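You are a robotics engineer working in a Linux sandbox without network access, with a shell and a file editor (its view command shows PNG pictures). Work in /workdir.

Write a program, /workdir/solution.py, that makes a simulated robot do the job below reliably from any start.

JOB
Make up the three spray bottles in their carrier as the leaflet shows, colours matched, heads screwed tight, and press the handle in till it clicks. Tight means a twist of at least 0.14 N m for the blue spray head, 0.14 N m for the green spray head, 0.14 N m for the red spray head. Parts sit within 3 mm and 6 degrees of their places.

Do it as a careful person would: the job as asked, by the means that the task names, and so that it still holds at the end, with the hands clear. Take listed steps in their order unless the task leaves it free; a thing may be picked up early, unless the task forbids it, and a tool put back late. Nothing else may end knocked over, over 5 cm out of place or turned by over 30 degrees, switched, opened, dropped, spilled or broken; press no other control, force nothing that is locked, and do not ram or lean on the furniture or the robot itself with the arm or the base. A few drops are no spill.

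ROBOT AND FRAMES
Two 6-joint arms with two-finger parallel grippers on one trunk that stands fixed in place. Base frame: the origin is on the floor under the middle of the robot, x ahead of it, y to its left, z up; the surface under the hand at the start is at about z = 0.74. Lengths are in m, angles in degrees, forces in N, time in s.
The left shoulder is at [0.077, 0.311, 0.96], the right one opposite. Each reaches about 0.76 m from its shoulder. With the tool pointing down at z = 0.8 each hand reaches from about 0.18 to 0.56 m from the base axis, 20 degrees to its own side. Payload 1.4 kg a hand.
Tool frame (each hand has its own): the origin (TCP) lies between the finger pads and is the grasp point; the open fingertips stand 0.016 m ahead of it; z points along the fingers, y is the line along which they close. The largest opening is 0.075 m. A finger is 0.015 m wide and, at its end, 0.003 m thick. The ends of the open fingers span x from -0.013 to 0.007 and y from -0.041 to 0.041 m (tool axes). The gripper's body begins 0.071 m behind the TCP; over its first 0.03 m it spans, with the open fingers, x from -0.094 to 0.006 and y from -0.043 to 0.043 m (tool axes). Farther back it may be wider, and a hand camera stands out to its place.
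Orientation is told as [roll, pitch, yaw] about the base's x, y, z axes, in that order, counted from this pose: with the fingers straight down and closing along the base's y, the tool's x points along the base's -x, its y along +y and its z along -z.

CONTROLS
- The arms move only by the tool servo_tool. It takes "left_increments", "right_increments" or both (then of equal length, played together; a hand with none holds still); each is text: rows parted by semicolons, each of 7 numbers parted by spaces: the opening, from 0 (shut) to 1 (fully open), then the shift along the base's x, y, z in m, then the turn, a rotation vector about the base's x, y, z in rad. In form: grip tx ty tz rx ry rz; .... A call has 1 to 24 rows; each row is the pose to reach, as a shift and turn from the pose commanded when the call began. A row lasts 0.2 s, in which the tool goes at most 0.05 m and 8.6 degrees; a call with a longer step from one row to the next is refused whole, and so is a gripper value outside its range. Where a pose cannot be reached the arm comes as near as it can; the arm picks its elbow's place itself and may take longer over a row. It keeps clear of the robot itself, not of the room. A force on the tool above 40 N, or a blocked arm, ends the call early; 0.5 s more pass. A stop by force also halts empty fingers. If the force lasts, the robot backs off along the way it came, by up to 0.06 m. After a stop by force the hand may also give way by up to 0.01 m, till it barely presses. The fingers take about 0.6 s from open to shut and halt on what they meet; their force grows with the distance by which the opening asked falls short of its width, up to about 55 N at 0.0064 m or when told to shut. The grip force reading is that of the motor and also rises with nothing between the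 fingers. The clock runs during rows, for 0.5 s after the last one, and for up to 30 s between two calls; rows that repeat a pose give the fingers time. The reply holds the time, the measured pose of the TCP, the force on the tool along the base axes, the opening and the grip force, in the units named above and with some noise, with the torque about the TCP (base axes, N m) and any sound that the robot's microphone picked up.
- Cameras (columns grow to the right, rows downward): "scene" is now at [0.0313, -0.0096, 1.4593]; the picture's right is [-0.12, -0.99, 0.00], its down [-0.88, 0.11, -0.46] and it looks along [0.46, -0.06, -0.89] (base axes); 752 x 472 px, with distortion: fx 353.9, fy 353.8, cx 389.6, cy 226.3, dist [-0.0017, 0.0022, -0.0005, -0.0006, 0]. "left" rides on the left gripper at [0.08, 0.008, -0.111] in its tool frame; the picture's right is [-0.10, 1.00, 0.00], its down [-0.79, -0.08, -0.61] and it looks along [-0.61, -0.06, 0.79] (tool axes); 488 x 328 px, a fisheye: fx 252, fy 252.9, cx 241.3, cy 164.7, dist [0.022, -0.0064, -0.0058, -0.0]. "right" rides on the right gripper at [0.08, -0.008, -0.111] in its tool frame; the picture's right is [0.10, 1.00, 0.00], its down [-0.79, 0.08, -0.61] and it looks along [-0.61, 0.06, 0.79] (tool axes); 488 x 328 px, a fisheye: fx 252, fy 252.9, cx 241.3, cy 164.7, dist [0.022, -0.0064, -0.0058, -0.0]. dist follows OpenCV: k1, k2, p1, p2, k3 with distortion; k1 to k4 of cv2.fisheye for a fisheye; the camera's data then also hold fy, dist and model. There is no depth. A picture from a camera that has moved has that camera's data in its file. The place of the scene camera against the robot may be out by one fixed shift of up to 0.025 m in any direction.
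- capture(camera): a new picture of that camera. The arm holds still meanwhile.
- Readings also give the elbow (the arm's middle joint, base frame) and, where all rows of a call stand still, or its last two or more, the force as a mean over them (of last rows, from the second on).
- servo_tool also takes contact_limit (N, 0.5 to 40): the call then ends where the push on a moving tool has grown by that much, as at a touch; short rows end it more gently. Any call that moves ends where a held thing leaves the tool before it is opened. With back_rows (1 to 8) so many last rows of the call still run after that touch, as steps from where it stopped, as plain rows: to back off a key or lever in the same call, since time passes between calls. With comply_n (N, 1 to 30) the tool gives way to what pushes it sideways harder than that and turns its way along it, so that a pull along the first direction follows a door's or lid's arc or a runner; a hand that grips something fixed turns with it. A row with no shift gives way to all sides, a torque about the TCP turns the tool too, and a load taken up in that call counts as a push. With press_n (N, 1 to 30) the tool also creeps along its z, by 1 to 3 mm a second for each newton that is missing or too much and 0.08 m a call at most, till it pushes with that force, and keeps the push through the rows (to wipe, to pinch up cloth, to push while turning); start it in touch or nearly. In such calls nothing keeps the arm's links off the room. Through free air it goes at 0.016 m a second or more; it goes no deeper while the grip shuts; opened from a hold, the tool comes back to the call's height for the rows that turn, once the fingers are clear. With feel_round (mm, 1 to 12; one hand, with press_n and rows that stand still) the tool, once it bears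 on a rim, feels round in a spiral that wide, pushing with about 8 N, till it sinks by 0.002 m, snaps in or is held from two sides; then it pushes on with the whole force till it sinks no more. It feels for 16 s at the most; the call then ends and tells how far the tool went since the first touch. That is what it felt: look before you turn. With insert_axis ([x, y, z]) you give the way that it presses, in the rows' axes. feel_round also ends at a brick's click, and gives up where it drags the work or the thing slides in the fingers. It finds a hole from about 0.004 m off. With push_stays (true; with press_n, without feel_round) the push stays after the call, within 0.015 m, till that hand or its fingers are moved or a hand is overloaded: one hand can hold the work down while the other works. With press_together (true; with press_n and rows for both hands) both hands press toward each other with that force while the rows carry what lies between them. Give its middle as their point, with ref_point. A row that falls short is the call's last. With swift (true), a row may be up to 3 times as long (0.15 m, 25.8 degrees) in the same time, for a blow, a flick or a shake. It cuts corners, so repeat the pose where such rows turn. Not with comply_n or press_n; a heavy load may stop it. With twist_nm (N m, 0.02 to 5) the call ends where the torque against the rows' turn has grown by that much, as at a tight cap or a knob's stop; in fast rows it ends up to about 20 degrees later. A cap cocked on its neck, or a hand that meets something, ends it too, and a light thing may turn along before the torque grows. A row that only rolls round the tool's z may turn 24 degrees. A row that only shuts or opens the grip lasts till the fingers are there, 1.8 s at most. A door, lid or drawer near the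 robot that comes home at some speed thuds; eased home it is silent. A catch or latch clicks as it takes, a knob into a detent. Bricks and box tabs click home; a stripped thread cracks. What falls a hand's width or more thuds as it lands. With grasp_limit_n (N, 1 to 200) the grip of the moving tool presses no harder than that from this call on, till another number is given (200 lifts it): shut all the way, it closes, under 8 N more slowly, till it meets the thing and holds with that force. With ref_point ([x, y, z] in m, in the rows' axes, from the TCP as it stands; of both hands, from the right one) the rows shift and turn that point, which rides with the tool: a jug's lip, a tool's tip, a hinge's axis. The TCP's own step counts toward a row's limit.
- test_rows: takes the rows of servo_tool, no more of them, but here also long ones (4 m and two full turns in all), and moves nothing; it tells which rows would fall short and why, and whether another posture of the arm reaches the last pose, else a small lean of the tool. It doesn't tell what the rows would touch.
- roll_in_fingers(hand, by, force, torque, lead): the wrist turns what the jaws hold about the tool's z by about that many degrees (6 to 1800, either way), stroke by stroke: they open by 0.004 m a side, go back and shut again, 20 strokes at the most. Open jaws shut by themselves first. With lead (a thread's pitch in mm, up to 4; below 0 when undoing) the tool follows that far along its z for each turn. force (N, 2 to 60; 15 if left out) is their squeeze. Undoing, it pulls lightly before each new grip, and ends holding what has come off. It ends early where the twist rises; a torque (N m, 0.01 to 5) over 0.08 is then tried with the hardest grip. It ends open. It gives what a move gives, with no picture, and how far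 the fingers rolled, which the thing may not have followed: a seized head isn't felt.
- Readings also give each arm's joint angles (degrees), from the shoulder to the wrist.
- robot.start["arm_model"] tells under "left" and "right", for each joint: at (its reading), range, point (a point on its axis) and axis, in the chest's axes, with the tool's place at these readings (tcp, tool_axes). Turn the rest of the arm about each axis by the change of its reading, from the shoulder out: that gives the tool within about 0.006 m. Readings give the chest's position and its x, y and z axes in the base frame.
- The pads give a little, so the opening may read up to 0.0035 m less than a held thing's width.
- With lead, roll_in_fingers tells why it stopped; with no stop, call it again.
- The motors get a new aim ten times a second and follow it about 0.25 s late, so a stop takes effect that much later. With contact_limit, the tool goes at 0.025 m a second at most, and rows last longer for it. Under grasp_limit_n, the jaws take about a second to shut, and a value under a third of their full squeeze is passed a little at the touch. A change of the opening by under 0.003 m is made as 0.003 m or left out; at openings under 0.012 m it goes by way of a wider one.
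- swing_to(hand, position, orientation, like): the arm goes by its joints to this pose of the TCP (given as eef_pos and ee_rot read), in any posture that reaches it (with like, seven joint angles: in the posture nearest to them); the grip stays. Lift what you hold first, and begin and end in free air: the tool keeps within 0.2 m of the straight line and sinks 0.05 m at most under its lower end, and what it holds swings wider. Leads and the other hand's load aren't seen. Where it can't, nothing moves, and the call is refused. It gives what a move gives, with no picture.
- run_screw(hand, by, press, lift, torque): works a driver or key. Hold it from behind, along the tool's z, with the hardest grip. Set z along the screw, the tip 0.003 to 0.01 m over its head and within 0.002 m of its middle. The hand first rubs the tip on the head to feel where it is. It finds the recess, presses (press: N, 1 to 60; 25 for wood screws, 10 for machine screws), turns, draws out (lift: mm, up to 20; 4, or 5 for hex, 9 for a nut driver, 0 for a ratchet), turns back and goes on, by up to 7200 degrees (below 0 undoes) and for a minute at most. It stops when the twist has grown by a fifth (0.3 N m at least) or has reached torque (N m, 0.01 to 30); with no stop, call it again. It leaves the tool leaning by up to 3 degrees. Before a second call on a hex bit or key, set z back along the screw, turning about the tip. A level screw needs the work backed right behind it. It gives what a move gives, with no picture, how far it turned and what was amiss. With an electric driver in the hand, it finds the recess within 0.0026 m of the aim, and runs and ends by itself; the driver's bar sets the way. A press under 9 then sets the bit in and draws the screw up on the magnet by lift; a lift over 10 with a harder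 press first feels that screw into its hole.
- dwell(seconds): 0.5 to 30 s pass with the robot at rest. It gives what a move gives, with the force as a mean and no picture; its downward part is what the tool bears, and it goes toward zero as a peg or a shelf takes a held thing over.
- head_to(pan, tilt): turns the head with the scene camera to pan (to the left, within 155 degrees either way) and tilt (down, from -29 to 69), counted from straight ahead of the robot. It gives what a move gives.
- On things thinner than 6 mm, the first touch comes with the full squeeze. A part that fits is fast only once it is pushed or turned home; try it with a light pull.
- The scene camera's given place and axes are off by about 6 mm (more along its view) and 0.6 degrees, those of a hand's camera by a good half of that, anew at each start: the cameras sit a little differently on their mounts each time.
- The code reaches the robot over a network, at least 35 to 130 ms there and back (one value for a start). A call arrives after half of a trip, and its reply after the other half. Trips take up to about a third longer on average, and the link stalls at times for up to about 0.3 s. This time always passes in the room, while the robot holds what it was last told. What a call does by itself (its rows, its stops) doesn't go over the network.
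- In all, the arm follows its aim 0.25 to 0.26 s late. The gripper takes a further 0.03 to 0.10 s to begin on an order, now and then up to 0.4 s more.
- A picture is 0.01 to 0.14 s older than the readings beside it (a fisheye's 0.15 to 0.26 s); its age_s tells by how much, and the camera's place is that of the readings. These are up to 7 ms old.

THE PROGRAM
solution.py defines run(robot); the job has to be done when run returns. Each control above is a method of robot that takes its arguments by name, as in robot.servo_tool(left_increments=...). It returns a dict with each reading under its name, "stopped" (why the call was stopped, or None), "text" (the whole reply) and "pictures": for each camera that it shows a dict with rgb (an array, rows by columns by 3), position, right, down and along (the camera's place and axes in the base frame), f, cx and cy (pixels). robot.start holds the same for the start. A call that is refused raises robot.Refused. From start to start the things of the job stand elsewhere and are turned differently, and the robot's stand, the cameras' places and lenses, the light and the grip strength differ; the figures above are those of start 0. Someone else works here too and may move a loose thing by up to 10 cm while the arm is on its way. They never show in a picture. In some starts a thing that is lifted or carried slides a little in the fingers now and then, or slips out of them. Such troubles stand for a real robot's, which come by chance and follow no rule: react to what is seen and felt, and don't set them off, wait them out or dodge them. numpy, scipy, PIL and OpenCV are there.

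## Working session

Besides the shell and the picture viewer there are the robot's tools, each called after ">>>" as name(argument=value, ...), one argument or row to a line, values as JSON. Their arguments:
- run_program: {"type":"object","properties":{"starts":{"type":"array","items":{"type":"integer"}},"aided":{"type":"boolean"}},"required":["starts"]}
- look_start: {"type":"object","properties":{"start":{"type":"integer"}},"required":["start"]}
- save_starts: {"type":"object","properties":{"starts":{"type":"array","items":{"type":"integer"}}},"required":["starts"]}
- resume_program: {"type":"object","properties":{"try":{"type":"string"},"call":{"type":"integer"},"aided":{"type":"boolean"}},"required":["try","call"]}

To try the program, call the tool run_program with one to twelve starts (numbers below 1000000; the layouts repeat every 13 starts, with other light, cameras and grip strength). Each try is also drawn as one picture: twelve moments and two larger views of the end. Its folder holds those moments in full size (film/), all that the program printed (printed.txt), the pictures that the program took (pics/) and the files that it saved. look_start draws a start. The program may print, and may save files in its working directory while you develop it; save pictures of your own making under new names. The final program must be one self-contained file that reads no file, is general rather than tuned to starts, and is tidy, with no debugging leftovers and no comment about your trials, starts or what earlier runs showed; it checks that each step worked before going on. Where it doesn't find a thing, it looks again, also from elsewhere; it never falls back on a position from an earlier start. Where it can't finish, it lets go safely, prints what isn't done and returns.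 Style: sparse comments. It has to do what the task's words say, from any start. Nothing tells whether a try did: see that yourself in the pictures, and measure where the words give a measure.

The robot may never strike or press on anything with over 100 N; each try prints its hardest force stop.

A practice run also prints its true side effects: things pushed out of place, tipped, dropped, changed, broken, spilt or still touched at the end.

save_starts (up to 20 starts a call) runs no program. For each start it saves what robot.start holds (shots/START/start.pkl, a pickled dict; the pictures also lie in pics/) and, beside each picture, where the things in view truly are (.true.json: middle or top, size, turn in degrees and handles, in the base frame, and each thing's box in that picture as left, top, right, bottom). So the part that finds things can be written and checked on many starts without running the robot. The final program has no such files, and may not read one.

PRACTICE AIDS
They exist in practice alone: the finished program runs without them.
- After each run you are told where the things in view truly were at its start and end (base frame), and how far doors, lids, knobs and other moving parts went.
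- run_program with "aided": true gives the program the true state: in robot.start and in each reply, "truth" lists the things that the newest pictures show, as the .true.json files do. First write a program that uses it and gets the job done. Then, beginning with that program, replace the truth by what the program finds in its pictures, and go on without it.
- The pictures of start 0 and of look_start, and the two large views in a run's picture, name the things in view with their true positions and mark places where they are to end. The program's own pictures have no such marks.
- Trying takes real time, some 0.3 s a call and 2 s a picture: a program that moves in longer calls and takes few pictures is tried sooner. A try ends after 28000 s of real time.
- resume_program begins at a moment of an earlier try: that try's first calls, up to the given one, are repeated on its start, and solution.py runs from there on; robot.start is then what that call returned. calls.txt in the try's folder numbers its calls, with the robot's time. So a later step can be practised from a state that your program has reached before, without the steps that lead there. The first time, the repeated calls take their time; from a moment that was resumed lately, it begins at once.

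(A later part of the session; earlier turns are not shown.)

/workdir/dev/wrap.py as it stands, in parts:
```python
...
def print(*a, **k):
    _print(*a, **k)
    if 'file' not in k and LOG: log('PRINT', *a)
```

```bash
cd /workdir/dev; cat > lint.py <<'E'
import ast,sys,builtins,symtable,re
f=sys.argv[1] if len(sys.argv)>1 else 'sol.py';src=open(f).read();top=symtable.symtable(src,f,'exec')
G={s.get_name() for s in top.get_symbols() if s.is_assigned() or s.is_imported() or s.is_namespace()}
def walk(t):
    for s in t.get_symbols():
        if s.is_global() and s.is_referenced() and s.get_name() not in G and not hasattr(builtins,s.get_name()): print('undefined',t.get_name(),s.get_name())
        if t.get_type()=='function' and s.is_local() and not s.is_referenced() and not s.is_parameter() and s.get_name()!='_' and not any(s.get_name() in [x.get_name() for x in c.get_symbols()] for c in t.get_children()): print('unused local',t.get_name(),s.get_name())
    for c in t.get_children(): walk(c)
walk(top)
tree=ast.parse(src);defs={n.name for n in ast.walk(tree) if isinstance(n,ast.FunctionDef)}
attrs={n.attr for n in ast.walk(tree) if isinstance(n,ast.Attribute) and isinstance(n.ctx,ast.Store)}|defs|{t.id for n in ast.walk(tree) if isinstance(n,ast.ClassDef) for a in n.body if isinstance(a,ast.Assign) for t in a.targets if isinstance(t,ast.Name)}
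for n in ast.walk(tree):
    if isinstance(n,ast.Attribute) and isinstance(n.value,ast.Name) and n.value.id in('self','arm','thing','head','guess','view','giver','taker','grasps') and n.attr not in attrs: print('attr?',n.lineno,n.value.id,n.attr)
for name in sorted(G|defs):
    if len(re.findall(r'\b%s\b'%name,src))<2 and name not in('run','__init__'): print('unused',name)
for i,l in enumerate(src.split('\n')):
    if len(l)>132: print('long',i+1,len(l))
E
python lint.py
```

```text
unused local lathe ring
unused local loft angles
unused local __init__ rest
unused local finger_balls z
unused local detect sigma
unused local detect_bench bench
unused local misses pose
unused local genexpr floor
unused local follow marks
unused local settle attempt
unused local look scene
unused local look balls
unused local genexpr kind
unused local genexpr build
unused Job
unused prepare
long 1039 134
long 1111 133
long 1508 142
```

>>> run_program(
  starts=[0,1,2,3,6,7,8,12],
  aided=true,
)

```text
start 0: the program ran to its end; ended at 1561 s after 804 calls; force stops 0; side effects: none; picture: runs/032_start0/film.png
truly, at the start (base frame, m): bottle carrier middle [0.358, -0.072, 0.769], turned -1.0 degrees; blue spray bottle middle [0.436, 0.234, 0.815], turned 29.0 degrees; blue neck ring middle [0.386, 0.336, 0.752], turned -22.0 degrees; dip tube middle [0.522, 0.25, 0.823], turned -90.0 degrees; green spray bottle middle [0.462, 0.326, 0.815], turned 34.0 degrees; green neck ring middle [0.623, 0.241, 0.754], turned 153.0 degrees; dip tube middle [0.522, 0.19, 0.822], turned -90.0 degrees; red spray bottle middle [0.437, 0.11, 0.815], turned -91.0 degrees; red neck ring middle [0.322, 0.192, 0.754], turned -90.0 degrees; dip tube middle [0.522, 0.13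, 0.822], turned -90.0 degrees; blue spray head middle [0.333, -0.5, 0.754], turned 170.0 degrees; green spray head middle [0.517, 0.005, 0.763], turned 120.0 degrees; red spray head middle [0.434, -0.447, 0.763], turned -98.0 degrees; carrying handle middle [0.517, -0.28, 0.864], turned -90.0 degrees; brown carton right bottom flap middle [0.334, 0.62, 0.744], turned to -0.0 degrees (shut 90.0, open 0.0); drying rack middle [0.372, -0.315, 0.759], turned -90.0 degrees
truly, at the end (base frame, m): bottle carrier middle [0.358, -0.072, 0.769], turned -1.0 degrees; blue spray bottle middle [0.359, -0.014, 0.82], turned -116.0 degrees; blue neck ring middle [0.358, -0.015, 0.864], turned 84.0 degrees; green spray bottle middle [0.307, -0.1, 0.82], turned -98.0 degrees; green neck ring middle [0.307, -0.101, 0.864], turned -65.0 degrees; red spray bottle middle [0.408, -0.102, 0.82], turned -13.0 degrees; red neck ring middle [0.409, -0.102, 0.864], turned 73.0 degrees; blue spray head middle [0.359, -0.003, 0.905], turned -91.0 degrees; green spray head middle [0.297, -0.106, 0.905], turned 29.0 degrees; red spray head middle [0.418, -0.107, 0.905], turned 150.0 degrees; carrying handle middle [0.358, -0.072, 0.87], turned -1.0 degrees; brown carton right bottom flap middle [0.334, 0.62, 0.744], turned to -0.0 degrees (shut 90.0, open 0.0); brown carton back bottom flap middle [0.33, 0.655, 0.751], turned to 0.0 degrees (shut 90.0, open 0.0); drying rack middle [0.372, -0.315, 0.759], turned -90.0 degrees; brown carton right wall middle [0.419, 0.62, 0.744], turned to 2.0 degrees (shut 90.0, open 0.0); brown carton back wall middle [0.419, 0.655, 0.751], turned to 178.0 degrees (shut 90.0, open 0.0)
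truly, parts that move: brown carton right bottom flap turns from 90 (shut) to 0 (open) degrees: -0 at the start, -0 to -0 on the way, -0 at the end; brown carton back bottom flap turns from 90 (shut) to 0 (open) degrees: 0 at the start, 0 to 0 on the way, 0 at the end; brown carton right wall turns from 90 (shut) to 0 (open) degrees: 2 at the start, 2 to 2 on the way, 2 at the end; brown carton back wall turns from 90 (shut) to 0 (open) degrees: 178 at the start, 178 to 178 on the way, 178 at the end
804 calls, t 1561, real 1929, cpu 57

start 1: the program ran to its end; ended at 1813 s after 895 calls; force stops 0; side effects: none; picture: runs/032_start1/film.png
truly, at the start (base frame, m): bottle carrier middle [0.413, -0.015, 0.769], turned 11.0 degrees; blue spray bottle middle [0.402, 0.226, 0.815], turned -111.0 degrees; blue neck ring middle [0.349, 0.367, 0.753], turned 149.0 degrees; dip tube middle [0.581, 0.281, 0.822], turned -90.0 degrees; green spray bottle middle [0.507, 0.35, 0.815], turned -136.0 degrees; green neck ring middle [0.329, 0.179, 0.754], turned -89.0 degrees; dip tube middle [0.581, 0.221, 0.822], turned -90.0 degrees; red spray bottle middle [0.466, 0.142, 0.815], turned 0.0 degrees; red neck ring middle [0.383, 0.3, 0.754], turned -92.0 degrees; dip tube middle [0.58, 0.161, 0.822], turned -90.0 degrees; blue spray head middle [0.411, -0.404, 0.766], turned -91.0 degrees; green spray head middle [0.469, -0.178, 0.766], turned 49.0 degrees; red spray head middle [0.506, -0.368, 0.763], turned -111.0 degrees; carrying handle middle [0.573, -0.249, 0.864], turned -90.0 degrees; brown carton right bottom flap middle [0.384, 0.67, 0.744], turned to -0.0 degrees (shut 90.0, open 0.0); drying rack middle [0.428, -0.283, 0.759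], turned -90.0 degrees
truly, at the end (base frame, m): bottle carrier middle [0.431, -0.001, 0.769], turned 25.0 degrees; blue spray bottle middle [0.408, 0.051, 0.82], turned -89.0 degrees; blue neck ring middle [0.408, 0.051, 0.864], turned 92.0 degrees; green spray bottle middle [0.397, -0.048, 0.82], turned 139.0 degrees; green neck ring middle [0.397, -0.048, 0.864], turned -132.0 degrees; red spray bottle middle [0.49, -0.006, 0.82], turned 134.0 degrees; red neck ring middle [0.489, -0.005, 0.864], turned -39.0 degrees; blue spray head middle [0.403, 0.061, 0.905], turned -65.0 degrees; green spray head middle [0.391, -0.057, 0.905], turned 55.0 degrees; red spray head middle [0.5, -0.006, 0.905], turned 176.0 degrees; carrying handle middle [0.431, -0.001, 0.87], turned -155.0 degrees; brown carton right bottom flap middle [0.384, 0.67, 0.744], turned to -0.0 degrees (shut 90.0, open 0.0); brown carton back bottom flap middle [0.38, 0.705, 0.751], turned to 0.0 degrees (shut 90.0, open 0.0); drying rack middle [0.428, -0.283, 0.759], turned -90.0 degrees; brown carton right wall middle [0.469, 0.67, 0.744], turned to 2.0 degrees (shut 90.0, open 0.0)
truly, parts that move: brown carton right bottom flap turns from 90 (shut) to 0 (open) degrees: -0 at the start, -0 to -0 on the way, -0 at the end; brown carton back bottom flap turns from 90 (shut) to 0 (open) degrees: 0 at the start, 0 to 0 on the way, 0 at the end; brown carton right wall turns from 90 (shut) to 0 (open) degrees: 2 at the start, 2 to 2 on the way, 2 at the end
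Trying again: the red head is not seen in its place.
Trying again: the red head is not seen in its place.
Trying again: the red head is not seen in its place.
895 calls, t 1813, real 2273, cpu 62

start 2: the program ran to its end; ended at 1567 s after 791 calls; force stops 0; side effects: none; picture: runs/032_start2/film.png
truly, at the start (base frame, m): bottle carrier middle [0.394, 0.008, 0.769], turned -88.0 degrees; blue spray bottle middle [0.336, 0.415, 0.815], turned 97.0 degrees; blue neck ring middle [0.333, 0.314, 0.754], turned -27.0 degrees; dip tube middle [0.527, 0.339, 0.823], turned -90.0 degrees; green spray bottle middle [0.613, 0.348, 0.815], turned 100.0 degrees; green neck ring middle [0.346, 0.241, 0.754], turned 35.0 degrees; dip tube middle [0.528, 0.279, 0.822], turned -90.0 degrees; red spray bottle middle [0.439, 0.161, 0.815], turned -44.0 degrees; red neck ring middle [0.466, 0.429, 0.752], turned -109.0 degrees; dip tube middle [0.528, 0.219, 0.822], turned -90.0 degrees; blue spray head middle [0.416, -0.274, 0.768], turned 86.0 degrees; green spray head middle [0.37, -0.152, 0.791], turned 0.0 degrees; red spray head middle [0.353, -0.373, 0.761], turned -45.0 degrees; carrying handle middle [0.526, -0.191, 0.864], turned -90.0 degrees; drying rack middle [0.381, -0.227, 0.759], turned -90.0 degrees; brown carton right bottom flap middle [0.334, 0.72, 0.744], turned to -0.0 degrees (shut 90.0, open 0.0)
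truly, at the end (base frame, m): bottle carrier middle [0.394, 0.008, 0.769], turned -88.0 degrees; blue spray bottle middle [0.452, 0.011, 0.82], turned -32.0 degrees; blue neck ring middle [0.452, 0.012, 0.864], turned -152.0 degrees; green spray bottle middle [0.364, 0.058, 0.82], turned -93.0 degrees; green neck ring middle [0.365, 0.058, 0.864], turned 27.0 degrees; red spray bottle middle [0.365, -0.042, 0.82], turned 98.0 degrees; red neck ring middle [0.366, -0.043, 0.864], turned 153.0 degrees; blue spray head middle [0.462, 0.011, 0.905], turned -177.0 degrees; green spray head middle [0.358, 0.067, 0.905], turned -58.0 degrees; red spray head middle [0.36, -0.052, 0.905], turned 62.0 degrees; carrying handle middle [0.394, 0.008, 0.87], turned -88.0 degrees; brown carton right bottom flap middle [0.334, 0.72, 0.744], turned to -0.0 degrees (shut 90.0, open 0.0); brown carton back bottom flap middle [0.33, 0.755, 0.751], turned to 0.0 degrees (shut 90.0, open 0.0); storage label middle [0.567, 0.525, 0.815], turned -90.0 degrees; drying rack middle [0.381, -0.227, 0.759], turned -90.0 degrees; brown carton right wall middle [0.419, 0.72, 0.744], turned to 2.0 degrees (shut 90.0, open 0.0)
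truly, parts that move: brown carton right bottom flap turns from 90 (shut) to 0 (open) degrees: -0 at the start, -0 to -0 on the way, -0 at the end; brown carton back bottom flap turns from 90 (shut) to 0 (open) degrees: 0 at the start, 0 to 0 on the way, 0 at the end; brown carton right wall turns from 90 (shut) to 0 (open) degrees: 2 at the start, 2 to 2 on the way, 2 at the end
Trying again: the blue head is not seen in its place.
791 calls, t 1567, real 2019, cpu 54

start 3: the program ran to its end; ended at 1033 s after 520 calls; force stops 0; side effects: none; picture: runs/032_start3/film.png
truly, at the start (base frame, m): bottle carrier middle [0.439, 0.004, 0.769], turned 98.0 degrees; blue spray bottle middle [0.407, 0.243, 0.815], turned 0.0 degrees; blue neck ring middle [0.322, 0.314, 0.754], turned -90.0 degrees; dip tube middle [0.522, 0.3, 0.822], turned -90.0 degrees; green spray bottle middle [0.381, 0.467, 0.765], turned -3.0 degrees; green neck ring middle [0.595, 0.276, 0.754], turned -166.0 degrees; dip tube middle [0.522, 0.24, 0.822], turned -90.0 degrees; red spray bottle middle [0.431, 0.47, 0.765], turned 177.0 degrees; red neck ring middle [0.322, 0.242, 0.754], turned -90.0 degrees; dip tube middle [0.522, 0.18, 0.822], turned -90.0 degrees; blue spray head middle [0.4, -0.417, 0.759], turned -118.0 degrees; green spray head middle [0.401, -0.217, 0.768], turned -47.0 degrees; red spray head middle [0.529, -0.346, 0.763], turned 95.0 degrees; carrying handle middle [0.517, -0.23, 0.864], turned -90.0 degrees; drying rack middle [0.372, -0.265, 0.759], turned -90.0 degrees; brown carton right bottom flap middle [0.334, 0.67, 0.744], turned to -0.0 degrees (shut 90.0, open 0.0)
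truly, at the end (base frame, m): bottle carrier middle [0.439, 0.004, 0.769], turned 98.0 degrees; blue spray bottle middle [0.382, -0.004, 0.82], turned -50.0 degrees; blue neck ring middle [0.382, -0.004, 0.864], turned 46.0 degrees; dip tube middle [0.382, -0.004, 0.833], turned -129.0 degrees; green spray bottle middle [0.475, -0.042, 0.82], turned -12.0 degrees; green neck ring middle [0.477, -0.042, 0.864], turned 47.0 degrees; red spray bottle middle [0.46, 0.057, 0.82], turned -9.0 degrees; red neck ring middle [0.461, 0.058, 0.864], turned -58.0 degrees; dip tube middle [0.475, -0.042, 0.833], turned -120.0 degrees; blue spray head middle [0.4, -0.417, 0.759], turned -118.0 degrees; green spray head middle [0.401, -0.217, 0.768], turned -46.0 degrees; red spray head middle [0.451, 0.063, 0.906], turned -33.0 degrees; carrying handle middle [0.517, -0.23, 0.864], turned -90.0 degrees; beige work board middle [0.522, -0.01, 0.744], turned -90.0 degrees; tube stand middle [0.522, 0.24, 0.771], turned -90.0 degrees; spray bottle leaflet middle [0.686, 0.02, 0.882], turned -90.0 degrees
truly, parts that move: brown carton right bottom flap turns from 90 (shut) to 0 (open) degrees: -0 at the start, -0 to -0 on the way, -0 at the end; brown carton back bottom flap turns from 90 (shut) to 0 (open) degrees: 0 at the start, 0 to 0 on the way, 0 at the end; brown carton right wall turns from 90 (shut) to 0 (open) degrees: 2 at the start, 2 to 2 on the way, 2 at the end
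Trying again: the right arm has no free way.
Trying again: the right arm has no free way.
Trying again: the right arm has no free way.
Trying again: the right arm has no free way.
Trying again: the right arm has no free way.
Trying again: the right arm has no free way.
FAILED 10 screw the right arm has no free way
520 calls, t 1033, real 1162, cpu 37

start 6: the program ran to its end; ended at 274 s after 158 calls; force stops 0; side effects: none; picture: runs/032_start6/film.png
truly, at the start (base frame, m): bottle carrier middle [0.404, -0.124, 0.769], turned 154.0 degrees; blue spray bottle middle [0.443, 0.102, 0.815], turned -30.0 degrees; blue neck ring middle [0.341, 0.208, 0.754], turned 91.0 degrees; dip tube middle [0.574, 0.177, 0.822], turned -92.0 degrees; green spray bottle middle [0.448, 0.338, 0.766], turned -3.0 degrees; green neck ring middle [0.371, 0.053, 0.754], turned -92.0 degrees; dip tube middle [0.572, 0.117, 0.822], turned -92.0 degrees; red spray bottle middle [0.585, -0.099, 0.815], turned 11.0 degrees; red neck ring middle [0.347, 0.118, 0.754], turned -103.0 degrees; dip tube middle [0.571, 0.057, 0.822], turned -92.0 degrees; blue spray head middle [0.411, -0.493, 0.768], turned -17.0 degrees; green spray head middle [0.48, -0.482, 0.763], turned -102.0 degrees; red spray head middle [0.392, -0.347, 0.773], turned 150.0 degrees; carrying handle middle [0.554, -0.352, 0.864], turned -92.0 degrees; brown carton right bottom flap middle [0.334, 0.57, 0.744], turned to -0.0 degrees (shut 90.0, open 0.0); brown carton back bottom flap middle [0.33, 0.605, 0.751], turned to 0.0 degrees (shut 90.0, open 0.0)
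truly, at the end (base frame, m): bottle carrier middle [0.404, -0.124, 0.769], turned 154.0 degrees; blue spray bottle middle [0.443, 0.102, 0.815], turned -30.0 degrees; blue neck ring middle [0.341, 0.208, 0.754], turned 91.0 degrees; green spray bottle middle [0.462, -0.119, 0.82], turned -105.0 degrees; green neck ring middle [0.371, 0.053, 0.754], turned -92.0 degrees; dip tube middle [0.572, 0.117, 0.822], turned -92.0 degrees; red spray bottle middle [0.585, -0.099, 0.815], turned 11.0 degrees; red neck ring middle [0.347, 0.118, 0.754], turned -103.0 degrees; dip tube middle [0.571, 0.057, 0.822], turned -92.0 degrees; blue spray head middle [0.411, -0.493, 0.768], turned -17.0 degrees; green spray head middle [0.48, -0.482, 0.763], turned -102.0 degrees; red spray head middle [0.392, -0.347, 0.773], turned 150.0 degrees; carrying handle middle [0.554, -0.352, 0.864], turned -92.0 degrees; tube stand middle [0.572, 0.118, 0.771], turned -92.0 degrees; beige work board middle [0.566, -0.132, 0.744], turned -92.0 degrees; storage label middle [0.567, 0.375, 0.815], turned -90.0 degrees
truly, parts that move: brown carton right bottom flap turns from 90 (shut) to 0 (open) degrees: -0 at the start, -0 to -0 on the way, -0 at the end; brown carton back bottom flap turns from 90 (shut) to 0 (open) degrees: 0 at the start, 0 to 0 on the way, 0 at the end
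Trying again: the blue bottle is out of reach.
Trying again: the blue bottle is out of reach.
Trying again: the blue bottle is out of reach.
Trying again: the blue bottle is out of reach.
Trying again: the blue bottle is out of reach.
Trying again: the blue bottle is out of reach.
FAILED 1 blue bottle the blue bottle is out of reach
158 calls, t 274, real 240, cpu 16

start 7: the program ran to its end; ended at 836 s after 451 calls; force stops 0; side effects: none; picture: runs/032_start7/film.png
truly, at the start (base frame, m): bottle carrier middle [0.468, -0.198, 0.769], turned 94.0 degrees; blue spray bottle middle [0.377, -0.021, 0.815], turned 164.0 degrees; blue neck ring middle [0.495, 0.152, 0.754], turned 142.0 degrees; dip tube middle [0.525, 0.086, 0.822], turned -90.0 degrees; green spray bottle middle [0.361, 0.259, 0.766], turned -177.0 degrees; green neck ring middle [0.307, -0.234, 0.754], turned -114.0 degrees; dip tube middle [0.525, 0.025, 0.822], turned -90.0 degrees; red spray bottle middle [0.284, 0.154, 0.815], turned -75.0 degrees; red neck ring middle [0.273, 0.031, 0.754], turned -50.0 degrees; dip tube middle [0.525, -0.035, 0.822], turned -90.0 degrees; blue spray head middle [0.307, -0.391, 0.763], turned -145.0 degrees; green spray head middle [0.389, -0.385, 0.774], turned 83.0 degrees; red spray head middle [0.392, -0.516, 0.772], turned 90.0 degrees; carrying handle middle [0.522, -0.444, 0.864], turned -90.0 degrees; beige work board middle [0.526, -0.224, 0.744], turned -90.0 degrees; drying rack middle [0.378, -0.48, 0.759], turned -90.0 degrees
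truly, at the end (base frame, m): bottle carrier middle [0.468, -0.198, 0.769], turned 94.0 degrees; blue spray bottle middle [0.411, -0.201, 0.82], turned -62.0 degrees; blue neck ring middle [0.411, -0.202, 0.864], turned 111.0 degrees; dip tube middle [0.411, -0.202, 0.833], turned -144.0 degrees; green spray bottle middle [0.5, -0.246, 0.82], turned 45.0 degrees; green neck ring middle [0.5, -0.247, 0.864], turned 168.0 degrees; dip tube middle [0.494, -0.146, 0.833], turned -103.0 degrees; red spray bottle middle [0.494, -0.146, 0.82], turned -170.0 degrees; red neck ring middle [0.494, -0.147, 0.864], turned -97.0 degrees; dip tube middle [0.5, -0.247, 0.833], turned -122.0 degrees; blue spray head middle [0.307, -0.391, 0.763], turned -145.0 degrees; green spray head middle [0.39, -0.378, 0.772], turned 85.0 degrees; red spray head middle [0.44, -0.473, 0.767], turned 81.0 degrees; carrying handle middle [0.522, -0.444, 0.864], turned -90.0 degrees; drying rack middle [0.378, -0.48, 0.759], turned -90.0 degrees; handle stand middle [0.522, -0.444, 0.764], turned -90.0 degrees
truly, parts that move: brown carton back bottom flap turns from 90 (shut) to 0 (open) degrees: 0 at the start, 0 to 0 on the way, 0 at the end; brown carton right bottom flap turns from 90 (shut) to 0 (open) degrees: -0 at the start, -0 to -0 on the way, -0 at the end; brown carton right wall turns from 90 (shut) to 0 (open) degrees: 2 at the start, 2 to 2 on the way, 2 at the end
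Trying again: the right arm stopped on its way: stopped in row 5 (right hand): the held thing left the tool; the commanded pose is now the measured one.
Trying again: the red head is out of reach.
Trying again: the red head is out of reach.
Trying again: the red head is out of reach.
Trying again: the red head is out of reach.
Trying again: the red head is out of reach.
FAILED 9 red head the red head is out of reach
451 calls, t 836, real 838, cpu 36

start 8: the program ran to its end; ended at 1744 s after 869 calls; force stops 0; side effects: none; picture: runs/032_start8/film.png
truly, at the start (base frame, m): bottle carrier middle [0.462, -0.16, 0.769], turned -90.0 degrees; blue spray bottle middle [0.474, 0.085, 0.815], turned -75.0 degrees; blue neck ring middle [0.384, 0.185, 0.754], turned -60.0 degrees; dip tube middle [0.572, 0.15, 0.822], turned -90.0 degrees; green spray bottle middle [0.492, 0.169, 0.815], turned -124.0 degrees; green neck ring middle [0.328, -0.075, 0.754], turned -178.0 degrees; dip tube middle [0.572, 0.09, 0.822], turned -90.0 degrees; red spray bottle middle [0.457, 0.01, 0.815], turned 0.0 degrees; red neck ring middle [0.325, 0.088, 0.754], turned -178.0 degrees; dip tube middle [0.572, 0.03, 0.822], turned -90.0 degrees; blue spray head middle [0.356, -0.566, 0.758], turned -34.0 degrees; green spray head middle [0.377, -0.346, 0.767], turned 106.0 degrees; red spray head middle [0.522, -0.492, 0.763], turned 13.0 degrees; carrying handle middle [0.567, -0.38, 0.864], turned -90.0 degrees; brown carton right bottom flap middle [0.384, 0.52, 0.744], turned to -0.0 degrees (shut 90.0, open 0.0); brown carton back bottom flap middle [0.38, 0.555, 0.751], turned to 0.0 degrees (shut 90.0, open 0.0)
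truly, at the end (base frame, m): bottle carrier middle [0.462, -0.16, 0.769], turned -90.0 degrees; blue spray bottle middle [0.521, -0.16, 0.82], turned 156.0 degrees; blue neck ring middle [0.521, -0.161, 0.864], turned 161.0 degrees; green spray bottle middle [0.433, -0.11, 0.82], turned 28.0 degrees; green neck ring middle [0.432, -0.11, 0.864], turned 0.0 degrees; red spray bottle middle [0.433, -0.211, 0.82], turned 66.0 degrees; red neck ring middle [0.433, -0.21, 0.864], turned -103.0 degrees; blue spray head middle [0.532, -0.159, 0.905], turned -179.0 degrees; green spray head middle [0.428, -0.101, 0.905], turned -61.0 degrees; red spray head middle [0.427, -0.22, 0.905], turned 63.0 degrees; carrying handle middle [0.462, -0.16, 0.87], turned -89.0 degrees; brown carton back bottom flap middle [0.38, 0.555, 0.751], turned to 0.0 degrees (shut 90.0, open 0.0); brown carton right bottom flap middle [0.384, 0.52, 0.744], turned to -0.0 degrees (shut 90.0, open 0.0); drying rack middle [0.422, -0.415, 0.759], turned -90.0 degrees; brown carton back wall middle [0.469, 0.555, 0.751], turned to 178.0 degrees (shut 90.0, open 0.0); brown carton right wall middle [0.469, 0.52, 0.744], turned to 2.0 degrees (shut 90.0, open 0.0)
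truly, parts that move: brown carton right bottom flap turns from 90 (shut) to 0 (open) degrees: -0 at the start, -0 to -0 on the way, -0 at the end; brown carton back bottom flap turns from 90 (shut) to 0 (open) degrees: 0 at the start, 0 to 0 on the way, 0 at the end; brown carton right wall turns from 90 (shut) to 0 (open) degrees: 2 at the start, 2 to 2 on the way, 2 at the end; brown carton back wall turns from 90 (shut) to 0 (open) degrees: 178 at the start, 178 to 178 on the way, 178 at the end
Trying again: the blue head is not seen in its place.
869 calls, t 1744, real 2180, cpu 59

start 12: the program ran to its end; ended at 770 s after 423 calls; force stops 0; side effects: spray head blue is still touched; picture: runs/032_start12/film.png
truly, at the start (base frame, m): bottle carrier middle [0.512, -0.11, 0.769], turned -90.0 degrees; blue spray bottle middle [0.507, 0.143, 0.815], turned 0.0 degrees; blue neck ring middle [0.421, 0.244, 0.754], turned -99.0 degrees; dip tube middle [0.622, 0.2, 0.822], turned -90.0 degrees; green spray bottle middle [0.492, 0.246, 0.815], turned -161.0 degrees; green neck ring middle [0.369, -0.11, 0.754], turned 179.0 degrees; dip tube middle [0.622, 0.14, 0.822], turned -90.0 degrees; red spray bottle middle [0.471, 0.047, 0.815], turned 87.0 degrees; red neck ring middle [0.582, 0.295, 0.751], turned 39.0 degrees; dip tube middle [0.622, 0.08, 0.822], turned -90.0 degrees; blue spray head middle [0.395, -0.438, 0.763], turned -124.0 degrees; green spray head middle [0.384, -0.325, 0.763], turned 93.0 degrees; red spray head middle [0.501, -0.284, 0.771], turned 58.0 degrees; carrying handle middle [0.617, -0.33, 0.864], turned -90.0 degrees; brown carton right bottom flap middle [0.434, 0.57, 0.744], turned to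 -0.0 degrees (shut 90.0, open 0.0); brown carton back bottom flap middle [0.43, 0.605, 0.751], turned to 0.0 degrees (shut 90.0, open 0.0)
truly, at the end (base frame, m): bottle carrier middle [0.512, -0.11, 0.769], turned -90.0 degrees; blue spray bottle middle [0.57, -0.111, 0.82], turned -33.0 degrees; blue neck ring middle [0.571, -0.11, 0.864], turned -138.0 degrees; dip tube middle [0.483, -0.06, 0.833], turned -120.0 degrees; green spray bottle middle [0.483, -0.06, 0.82], turned 157.0 degrees; green neck ring middle [0.483, -0.06, 0.864], turned -112.0 degrees; dip tube middle [0.483, -0.16, 0.833], turned -130.0 degrees; red spray bottle middle [0.483, -0.159, 0.82], turned 27.0 degrees; red neck ring middle [0.483, -0.158, 0.864], turned -28.0 degrees; dip tube middle [0.57, -0.11, 0.833], turned -106.0 degrees; blue spray head middle [0.188, -0.467, 1.037], turned -114.0 degrees; green spray head middle [0.384, -0.325, 0.763], turned 93.0 degrees; red spray head middle [0.501, -0.284, 0.771], turned 58.0 degrees; carrying handle middle [0.617, -0.33, 0.864], turned -90.0 degrees; brown carton right bottom flap middle [0.434, 0.57, 0.744], turned to -0.0 degrees (shut 90.0, open 0.0); brown carton back bottom flap middle [0.43, 0.605, 0.751], turned to 0.0 degrees (shut 90.0, open 0.0)
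truly, parts that move: brown carton right bottom flap turns from 90 (shut) to 0 (open) degrees: -0 at the start, -0 to -0 on the way, -0 at the end; brown carton back bottom flap turns from 90 (shut) to 0 (open) degrees: 0 at the start, 0 to 0 on the way, 0 at the end
Trying again: there is no way on for the blue head.
Trying again: there is no way on for the blue head.
Trying again: there is no way on for the blue head.
Trying again: there is no way on for the blue head.
Trying again: there is no way on for the blue head.
Trying again: there is no way on for the blue head.
FAILED 9 blue head there is no way on for the blue head
423 calls, t 770, real 762, cpu 27
```

```bash
cd /workdir; ls runs/032_start0 runs/032_start0/film; for s in 0 1 2 8; do echo "== $s"; grep -E '=====|PRINT|inspect|stroke|!!|track' runs/032_start$s/log.txt | sed -n '/===== 9/,$p' | cut -c1-130 | sed 's/servo_tool {.stopped.: .stopped in//'; done | grep -v 'torque grew' | head -220
```

```text
runs/032_start0:
calls.pkl
calls.txt
ck.pkl
film
film.png
fits.pkl
log.txt
pics
printed.txt
solution.py

runs/032_start0/film:
00_0s.png
01_45s.png
02_120s.png
03_195s.png
04_288s.png
05_438s.png
06_595s.png
07_699s.png
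08_868s.png
09_1065s.png
10_1419s.png
11_1561s.png
== 0
 355  654.9  ===== 9 blue head
 409  756.8  ===== 10 screw
 420  787.8   stroke (L,-190,6) False {}
 432  815.8   stroke (L,-170,6) False {}
 452  853.5   stroke (L,-150,6) False {}
 466  882.5   stroke (R,-84.7,27) True {'twist_nm': 0.25}
 478  898.9   stroke (R,-45,27) True {'twist_nm': 0.25}
 485  910.6    fit inspect carrier 0.61/414 [ 2.3  0.8  1.3  0.5 -0.2  0.1] | blue head 0.82/257 [ 1.5  0.3  1.8  0.4 -1.2  0.8]
 485  910.6   inspect [ 0.7 -0.4  0.2] off 81.0
 492  935.2   stroke (L,-81,0) False {'twist_nm': 0.14}
 499  953.0    fit inspect carrier 0.76/381 [-2.3 -1.2  0.3 -0.1  0.1 -0.5] | blue head 0.78/253 [-1.  -0.9  0.4 -0.8  0.2 -0.8]
 499  953.0   inspect [-0.3 -0.3  0.3] off 0.7
 499  953.0  ===== 11 red head
 530 1006.5  ===== 12 screw
 539 1028.9   stroke (L,-120,6) False {}
 550 1057.6   stroke (R,-150,6) False {}
 563 1087.3   stroke (R,-180,6) False {}
 576 1115.2   stroke (R,-146,27) True {'twist_nm': 0.25}
 592 1135.7   stroke (R,-45,27) True {'twist_nm': 0.25}
 599 1147.3    fit inspect carrier 0.53/332 [ 2.3  0.5 -0.8  0.1  0.   0.5] | red head 0.78/285 [ 2.7  1.4 -0.5 -0.6 -0.9  0. ]
 599 1147.3   inspect [0.4 0.6 0.5] off 192.9
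 607 1165.5   stroke (R,-60,0) False {'twist_nm': 0.14}
 618 1195.9   stroke (R,-133,0) False {'twist_nm': 0.14}
 625 1207.2    fit inspect carrier 0.57/246 [ 0.1  0.9 -0.5 -0.1  0.1  0. ] | red head 0.82/243 [ 1.7  0.  -0.2  0.5  2.   0.3]
 625 1207.2   inspect [ 0.6 -0.6  0.8] off 1.7
 625 1207.2  ===== 13 green head
 672 1299.8  ===== 14 screw
 683 1328.9   stroke (R,-170,6) False {}
 694 1355.8   stroke (R,-180,6) False {}
 705 1382.5   stroke (R,-161,6) False {}
 716 1404.8   stroke (R,-85.2,27) True {'twist_nm': 0.25}
 730 1423.7   stroke (R,-45,27) True {'twist_nm': 0.25}
 736 1432.9    fit inspect carrier 0.65/407 [-1.4  0.9  1.7  0.1 -0.3 -0.2] | green head 0.79/290 [-2.3 -0.5  2.1  1.6  0.8  0.2]
 736 1432.9   inspect [ 0.9 -0.   1.1] off 52.7
 744 1449.5   stroke (R,-52.7,0) False {'twist_nm': 0.14}
 750 1458.3    fit inspect carrier 0.72/467 [ 0.2 -0.2 -0.5 -0.1 -0.1  0.2] | green head 0.67/273 [-0.4 -1.7 -0.4  0.4 -0.7 -0.6]
 750 1458.3   inspect [0.8 1.1 0.3] off -0.3
 750 1458.3  ===== 15 handle
 788 1533.8  ===== 16 click
 795 1546.7   stroke (R,0.00505,0) False {}
 800 1553.5   !! servo_tool {'heard': 'snap'}
 803 1558.0  ===== 17 park
 804 1561.2  PRINT 804 calls, t 1561, real 1929, cpu 57
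== 1
 363  670.5  ===== 9 red head
 395  734.8  ===== 10 screw
 404  758.3   stroke (L,-110,6) False {}
 414  784.5   stroke (R,-120,6) False {}
 424  808.5   stroke (L,-60,6) False {}
 435  837.1   stroke (R,-120,6) False {}
 446  862.3   stroke (L,-60,6) False {}
 459  890.8   stroke (R,-125,27) True {'twist_nm': 0.25}
 470  907.3   stroke (R,-48.7,27) True {'twist_nm': 0.25}
 476  916.9    fit inspect carrier 0.36/160 [ 2.  -1.4  0.1  0.1  0.1 -0.2] | red head 0.70/285 [ 1.8 -1.8  1.4 -0.1 -0.8  0.2]
 476  916.9   PRINT Trying again: the red head is not seen in its place.
 489  937.5   stroke (L,-45,27) True {'twist_nm': 0.25}
 496  953.3    fit inspect carrier 0.28/58 [ 1.9 -0.8  0.7  0.1  0.  -0.7] | red head 0.74/255 [ 0.8 -2.4  1.8  0.2 -0.7 -0.7]
 496  953.3   PRINT Trying again: the red head is not seen in its place.
 511  976.6   stroke (L,-45,27) True {'twist_nm': 0.25}
 518  992.3    fit inspect carrier 0.29/227 [13.5  7.5  4.9 -0.  -0.2  7. ] | red head 0.19/298 [ 1.3  5.   1.1 -3.1 -2.8  1.3]
 518  992.3   PRINT Trying again: the red head is not seen in its place.
 520  993.5    track_carrier
 520  993.5     fit track_carrier carrier 0.75/170 [ 6.8  1.1 -0.1 -0.   0.   4.1]
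 520  993.5     fit track_carrier carrier 0.75/163 [ 6.6  1.2 -0.  -0.   0.  -5.9]
 520  993.5     fit track_carrier carrier 0.70/162 [ 6.6  1.1 -0.  -0.   0.  14.4]
 520  993.5     fit track_carrier carrier 0.71/153 [ -4.4   1.3  -0.1  -0.   -0.  -15.9]
 531 1014.2   stroke (L,-45,27) True {'twist_nm': 0.25}
 538 1030.4    fit inspect carrier 0.60/325 [-1.3 -0.8  0.5  0.2  0.1 -0.4] | red head 0.88/241 [-2.2 -1.2  0.9 -0.2 -1.8 -2.5]
 538 1030.4   inspect [ 0.  -0.4  0.8] off 182.0
 546 1052.6   stroke (L,-90,0) False {'twist_nm': 0.14}
 556 1081.7   stroke (R,-93.2,0) False {'twist_nm': 0.14}
 562 1091.0    fit inspect carrier 0.47/261 [ 0.4  0.  -1.4  0.   0.1 -0.2] | red head 0.85/287 [ 1.4  0.8 -0.8  0.1  1.2 -0.2]
 562 1091.0   inspect [-0.1  1.1  1. ] off 1.5
 562 1091.0  ===== 11 blue head
 591 1148.7  ===== 12 screw
 602 1175.2   stroke (R,-100,6) False {}
 615 1204.4   stroke (L,-110,6) False {}
 628 1235.8   stroke (L,-200,6) False {}
 639 1260.9   stroke (L,-100,6) False {}
 652 1288.5   stroke (R,-85,27) True {'twist_nm': 0.25}
 663 1304.6   stroke (R,-45,27) True {'twist_nm': 0.25}
 671 1322.7    fit inspect carrier 0.59/312 [ 0.3  2.3  0.1  0.1 -0.3  0.6] | blue head 0.78/280 [-1.7  1.2  1.6 -0.7  0.9 -0.7]
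 671 1322.7   inspect [-0.3  1.9  1.7] off 306.4
 678 1343.9   stroke (R,-80,0) False {'twist_nm': 0.14}
 689 1371.7   stroke (L,-120,0) False {'twist_nm': 0.14}
 698 1396.5   stroke (L,-108,0) False {'twist_nm': 0.14}
 704 1406.0    fit inspect carrier 0.67/411 [-1.  -0.5  1.9  0.   0.2 -0.4] | blue head 0.69/296 [ 0.3  0.6  3.  -1.1 -0.1  0.7]
 704 1406.0   inspect [ 0.  -0.9  1.2] off 0.6
 704 1406.0  ===== 13 green head
 764 1535.2  ===== 14 screw
 779 1572.1   stroke (R,-190,6) False {}
 790 1599.6   stroke (R,-170,6) False {}
 800 1625.0   stroke (R,-150,6) False {}
 812 1649.0   stroke (R,-85.1,27) True {'twist_nm': 0.25}
 823 1665.0   stroke (R,-45,27) True {'twist_nm': 0.25}
 829 1675.5    fit inspect carrier 0.59/273 [ 1.   0.   0.1  0.   0.  -0.1] | green head 0.76/272 [ 1.  -1.1 -0.1  2.4  0.2  1.2]
 829 1675.5   inspect [-0.1 -0.4  0.2] off 32.2
 837 1692.5   stroke (R,-32.2,0) False {'twist_nm': 0.14}
 843 1702.0    fit inspect carrier 0.67/193 [ 0.3 -0.8  0.4  0.  -0.1  0. ] | green head 0.83/272 [-1.3 -1.2  0.8 -0.  -0.1 -0. ]
 843 1702.0   inspect [ 1.  -1.   0.5] off -0.2
 843 1702.0  ===== 15 handle
 881 1785.0  ===== 16 click
 888 1800.4   stroke (R,0.0101,0) False {}
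 891 1804.5   !! servo_tool {'heard': 'snap'}
 894 1809.1  ===== 17 park
 895 1813.1  PRINT 895 calls, t 1813, real 2273, cpu 62
== 2
 348  645.8  ===== 9 blue head
 392  730.0  ===== 10 screw
 405  758.9   stroke (R,-110,6) False {}
 414  782.0   stroke (L,-80,6) False {}
 426  809.5   stroke (R,-100,6) False {}
 436  833.7   stroke (L,-70,6) False {}
 447  860.6   stroke (R,-110,6) False {}
 458  886.0   stroke (L,-70,27) False {'twist_nm': 0.25}
 470  911.3   stroke (R,-53.5,27) True {'twist_nm': 0.25}
 482  928.4   stroke (R,-45,27) True {'twist_nm': 0.25}
 490  947.1    fit inspect carrier 0.67/471 [ 0.9  0.6 -1.  -0.1 -0.1  0. ] | blue head 0.84/274 [ 1.6  2.  -0.5 -0.8  1.4 -0.9]
 490  947.1   inspect [-0.   0.8  0.8] off 48.8
 500  970.1   stroke (R,-48.8,0) False {'twist_nm': 0.14}
 507  986.5    fit inspect carrier 0.20/41 [-0.7  0.4  0.   0.   0.  -0.8] | blue head 0.80/302 [0.9 1.1 0.2 0.2 1.2 0.4]
 507  986.5   PRINT Trying again: the blue head is not seen in its place.
 511  991.7  ===== 11 green head
 548 1056.8  ===== 12 screw
 559 1088.3   stroke (L,-200,6) False {}
 572 1119.0   stroke (L,-200,6) False {}
 587 1148.1   stroke (L,-110,6) False {}
 599 1168.2   stroke (L,-84.8,27) True {'twist_nm': 0.25}
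 613 1191.2   stroke (L,-45,27) True {'twist_nm': 0.25}
 620 1203.7    fit inspect carrier 0.62/290 [-0.3 -0.4  0.   0.1  0.2 -0.1] | green head 0.89/210 [ 0.3 -1.7  0.7  1.4 -0.8  0.4]
 620 1203.7   inspect [-0.7 -0.3  0.8] off 115.8
 628 1225.2   stroke (L,-116,0) False {'twist_nm': 0.14}
 634 1233.9    fit inspect carrier 0.72/388 [-0.5 -0.2  0.1 -0.1  0.1 -0. ] | green head 0.74/223 [-0.4  0.8  0.7 -1.7 -0.4  0.1]
 634 1233.9   inspect [-0.1 -0.   0.9] off 0.1
 634 1233.9  ===== 13 red head
 663 1286.9  ===== 14 screw
 672 1313.5   stroke (R,-150,6) False {}
 685 1343.6   stroke (R,-170,6) False {}
 697 1372.4   stroke (R,-191,6) False {}
 710 1398.5   stroke (R,-85.3,27) True {'twist_nm': 0.25}
 722 1414.5   stroke (R,-45,27) True {'twist_nm': 0.25}
 728 1423.0    fit inspect carrier 0.75/476 [ 0.1 -1.2  2.1  0.1 -0.2 -0.2] | red head 0.87/257 [ 1.  -0.9  2.2 -1.1 -0.  -0.6]
 728 1423.0   inspect [-0.4  1.2  0.5] off 172.0
 734 1443.1   stroke (R,-120,0) False {'twist_nm': 0.14}
 743 1465.8   stroke (R,-52.9,0) False {'twist_nm': 0.14}
 749 1473.9    fit inspect carrier 0.65/377 [ 0.  -0.   0.1 -0.2  0.   0.1] | red head 0.83/294 [-1.   0.   0.7  0.4 -0.1 -0.4]
 749 1473.9   inspect [ 0.6 -0.8  0.5] off 0.1
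 749 1473.9  ===== 15 handle
 780 1542.9  ===== 16 click
 786 1556.3   stroke (R,0.427,0) False {}
 787 1557.7   !! servo_tool {'heard': 'snap'}
 790 1562.0  ===== 17 park
 791 1567.0  PRINT 791 calls, t 1567, real 2019, cpu 54
== 8
 366  705.4  ===== 9 blue head
 411  794.2  ===== 10 screw
 424  823.6   stroke (R,-150,6) False {}
 434  843.9   stroke (R,-10,6) False {}
 444  867.6   stroke (L,-30,6) False {}
 457  899.5   stroke (R,-150,6) False {}
 473  930.0   stroke (L,-30,6) False {}
 483  957.7   stroke (R,-139,6) False {}
 496  981.2   stroke (R,-10,27) False {'twist_nm': 0.25}
 510 1010.5   stroke (L,-20,27) False {'twist_nm': 0.25}
 522 1037.1   stroke (R,-54.5,27) True {'twist_nm': 0.25}
 533 1052.6   stroke (R,-45,27) True {'twist_nm': 0.25}
 540 1064.3    fit inspect carrier 0.58/303 [ 0.4 -2.  -0.   0.1 -0.1 -0.2] | blue head 0.84/266 [ 1.3 -2.   0.5 -1.1  0.4 -1.9]
 540 1064.3   inspect [ 0.5 -0.2  0.6] off 70.5
 547 1084.0   stroke (R,-70.5,0) False {'twist_nm': 0.14}
 553 1092.5    fit inspect carrier 0.17/35 [-0.8 -1.1  0.1 -0.   0.   1.4] | blue head 0.82/300 [ 1.5  0.4 -0.1 -0.   0.9 -0.6]
 553 1092.5   PRINT Trying again: the blue head is not seen in its place.
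 557 1097.5  ===== 11 green head
 600 1180.6  ===== 12 screw
 614 1213.5   stroke (R,-150,6) False {}
 628 1244.8   stroke (R,-180,6) False {}
 640 1273.0   stroke (R,-180,6) False {}
 653 1297.9   stroke (R,-84.7,27) True {'twist_nm': 0.25}
 663 1312.0   stroke (R,-45,27) True {'twist_nm': 0.25}
 669 1320.5    fit inspect carrier 0.60/334 [ 0.6  1.1  0.2 -0.1  0.1  0.2] | green head 0.75/274 [ 0.2  0.7  1.3  1.2 -0.3 -0.1]
 669 1320.5   inspect [0.4 0.  1.3] off 113.3
 677 1339.3   stroke (R,-113,0) False {'twist_nm': 0.14}
 684 1352.6    fit inspect carrier 0.69/329 [ 0.   0.2 -0.1  0.2  0.  -0. ] | green head 0.87/235 [ 0.1  0.2  0.4 -1.4 -1.  -0.7]
 684 1352.6   inspect [-0.7 -0.1  0.7] off -0.7
 684 1352.6  ===== 13 red head
 729 1439.6  ===== 14 screw
 738 1466.5   stroke (R,-200,6) False {}
 749 1494.8   stroke (R,-200,6) False {}
 759 1518.5   stroke (R,-110,6) False {}
 769 1537.3   stroke (R,-60,27) True {'twist_nm': 0.25}
 782 1559.1   stroke (R,-45,27) True {'twist_nm': 0.25}
 789 1570.6    fit inspect carrier 0.66/361 [-0.1 -1.9  0.3 -0.3  0.1 -0.1] | red head 0.71/265 [ 1.1 -1.3  0.4 -2.7 -1.2  0.6]
 789 1570.6   inspect [0.2 2.5 0.4] off 221.4
 798 1596.9   stroke (R,-200,0) False {'twist_nm': 0.14}
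 807 1616.0   stroke (R,-22.1,0) True {'twist_nm': 0.14}
 814 1628.0    fit inspect carrier 0.64/321 [-0.5  0.2  0.2 -0.1 -0.1  0.2] | red head 0.87/239 [-1.1 -1.5  0.3  0.9 -1.4 -0.6]
 814 1628.0   inspect [1.  1.  0.3] off 2.6
 814 1628.0  ===== 15 handle
 857 1717.0  ===== 16 click
 863 1732.6   stroke (R,-29.7,0) False {}
 865 1735.3   !! servo_tool {'heard': 'snap'}
 868 1739.7  ===== 17 park
 869 1743.9  PRINT 869 calls, t 1744, real 2180, cpu 59
```

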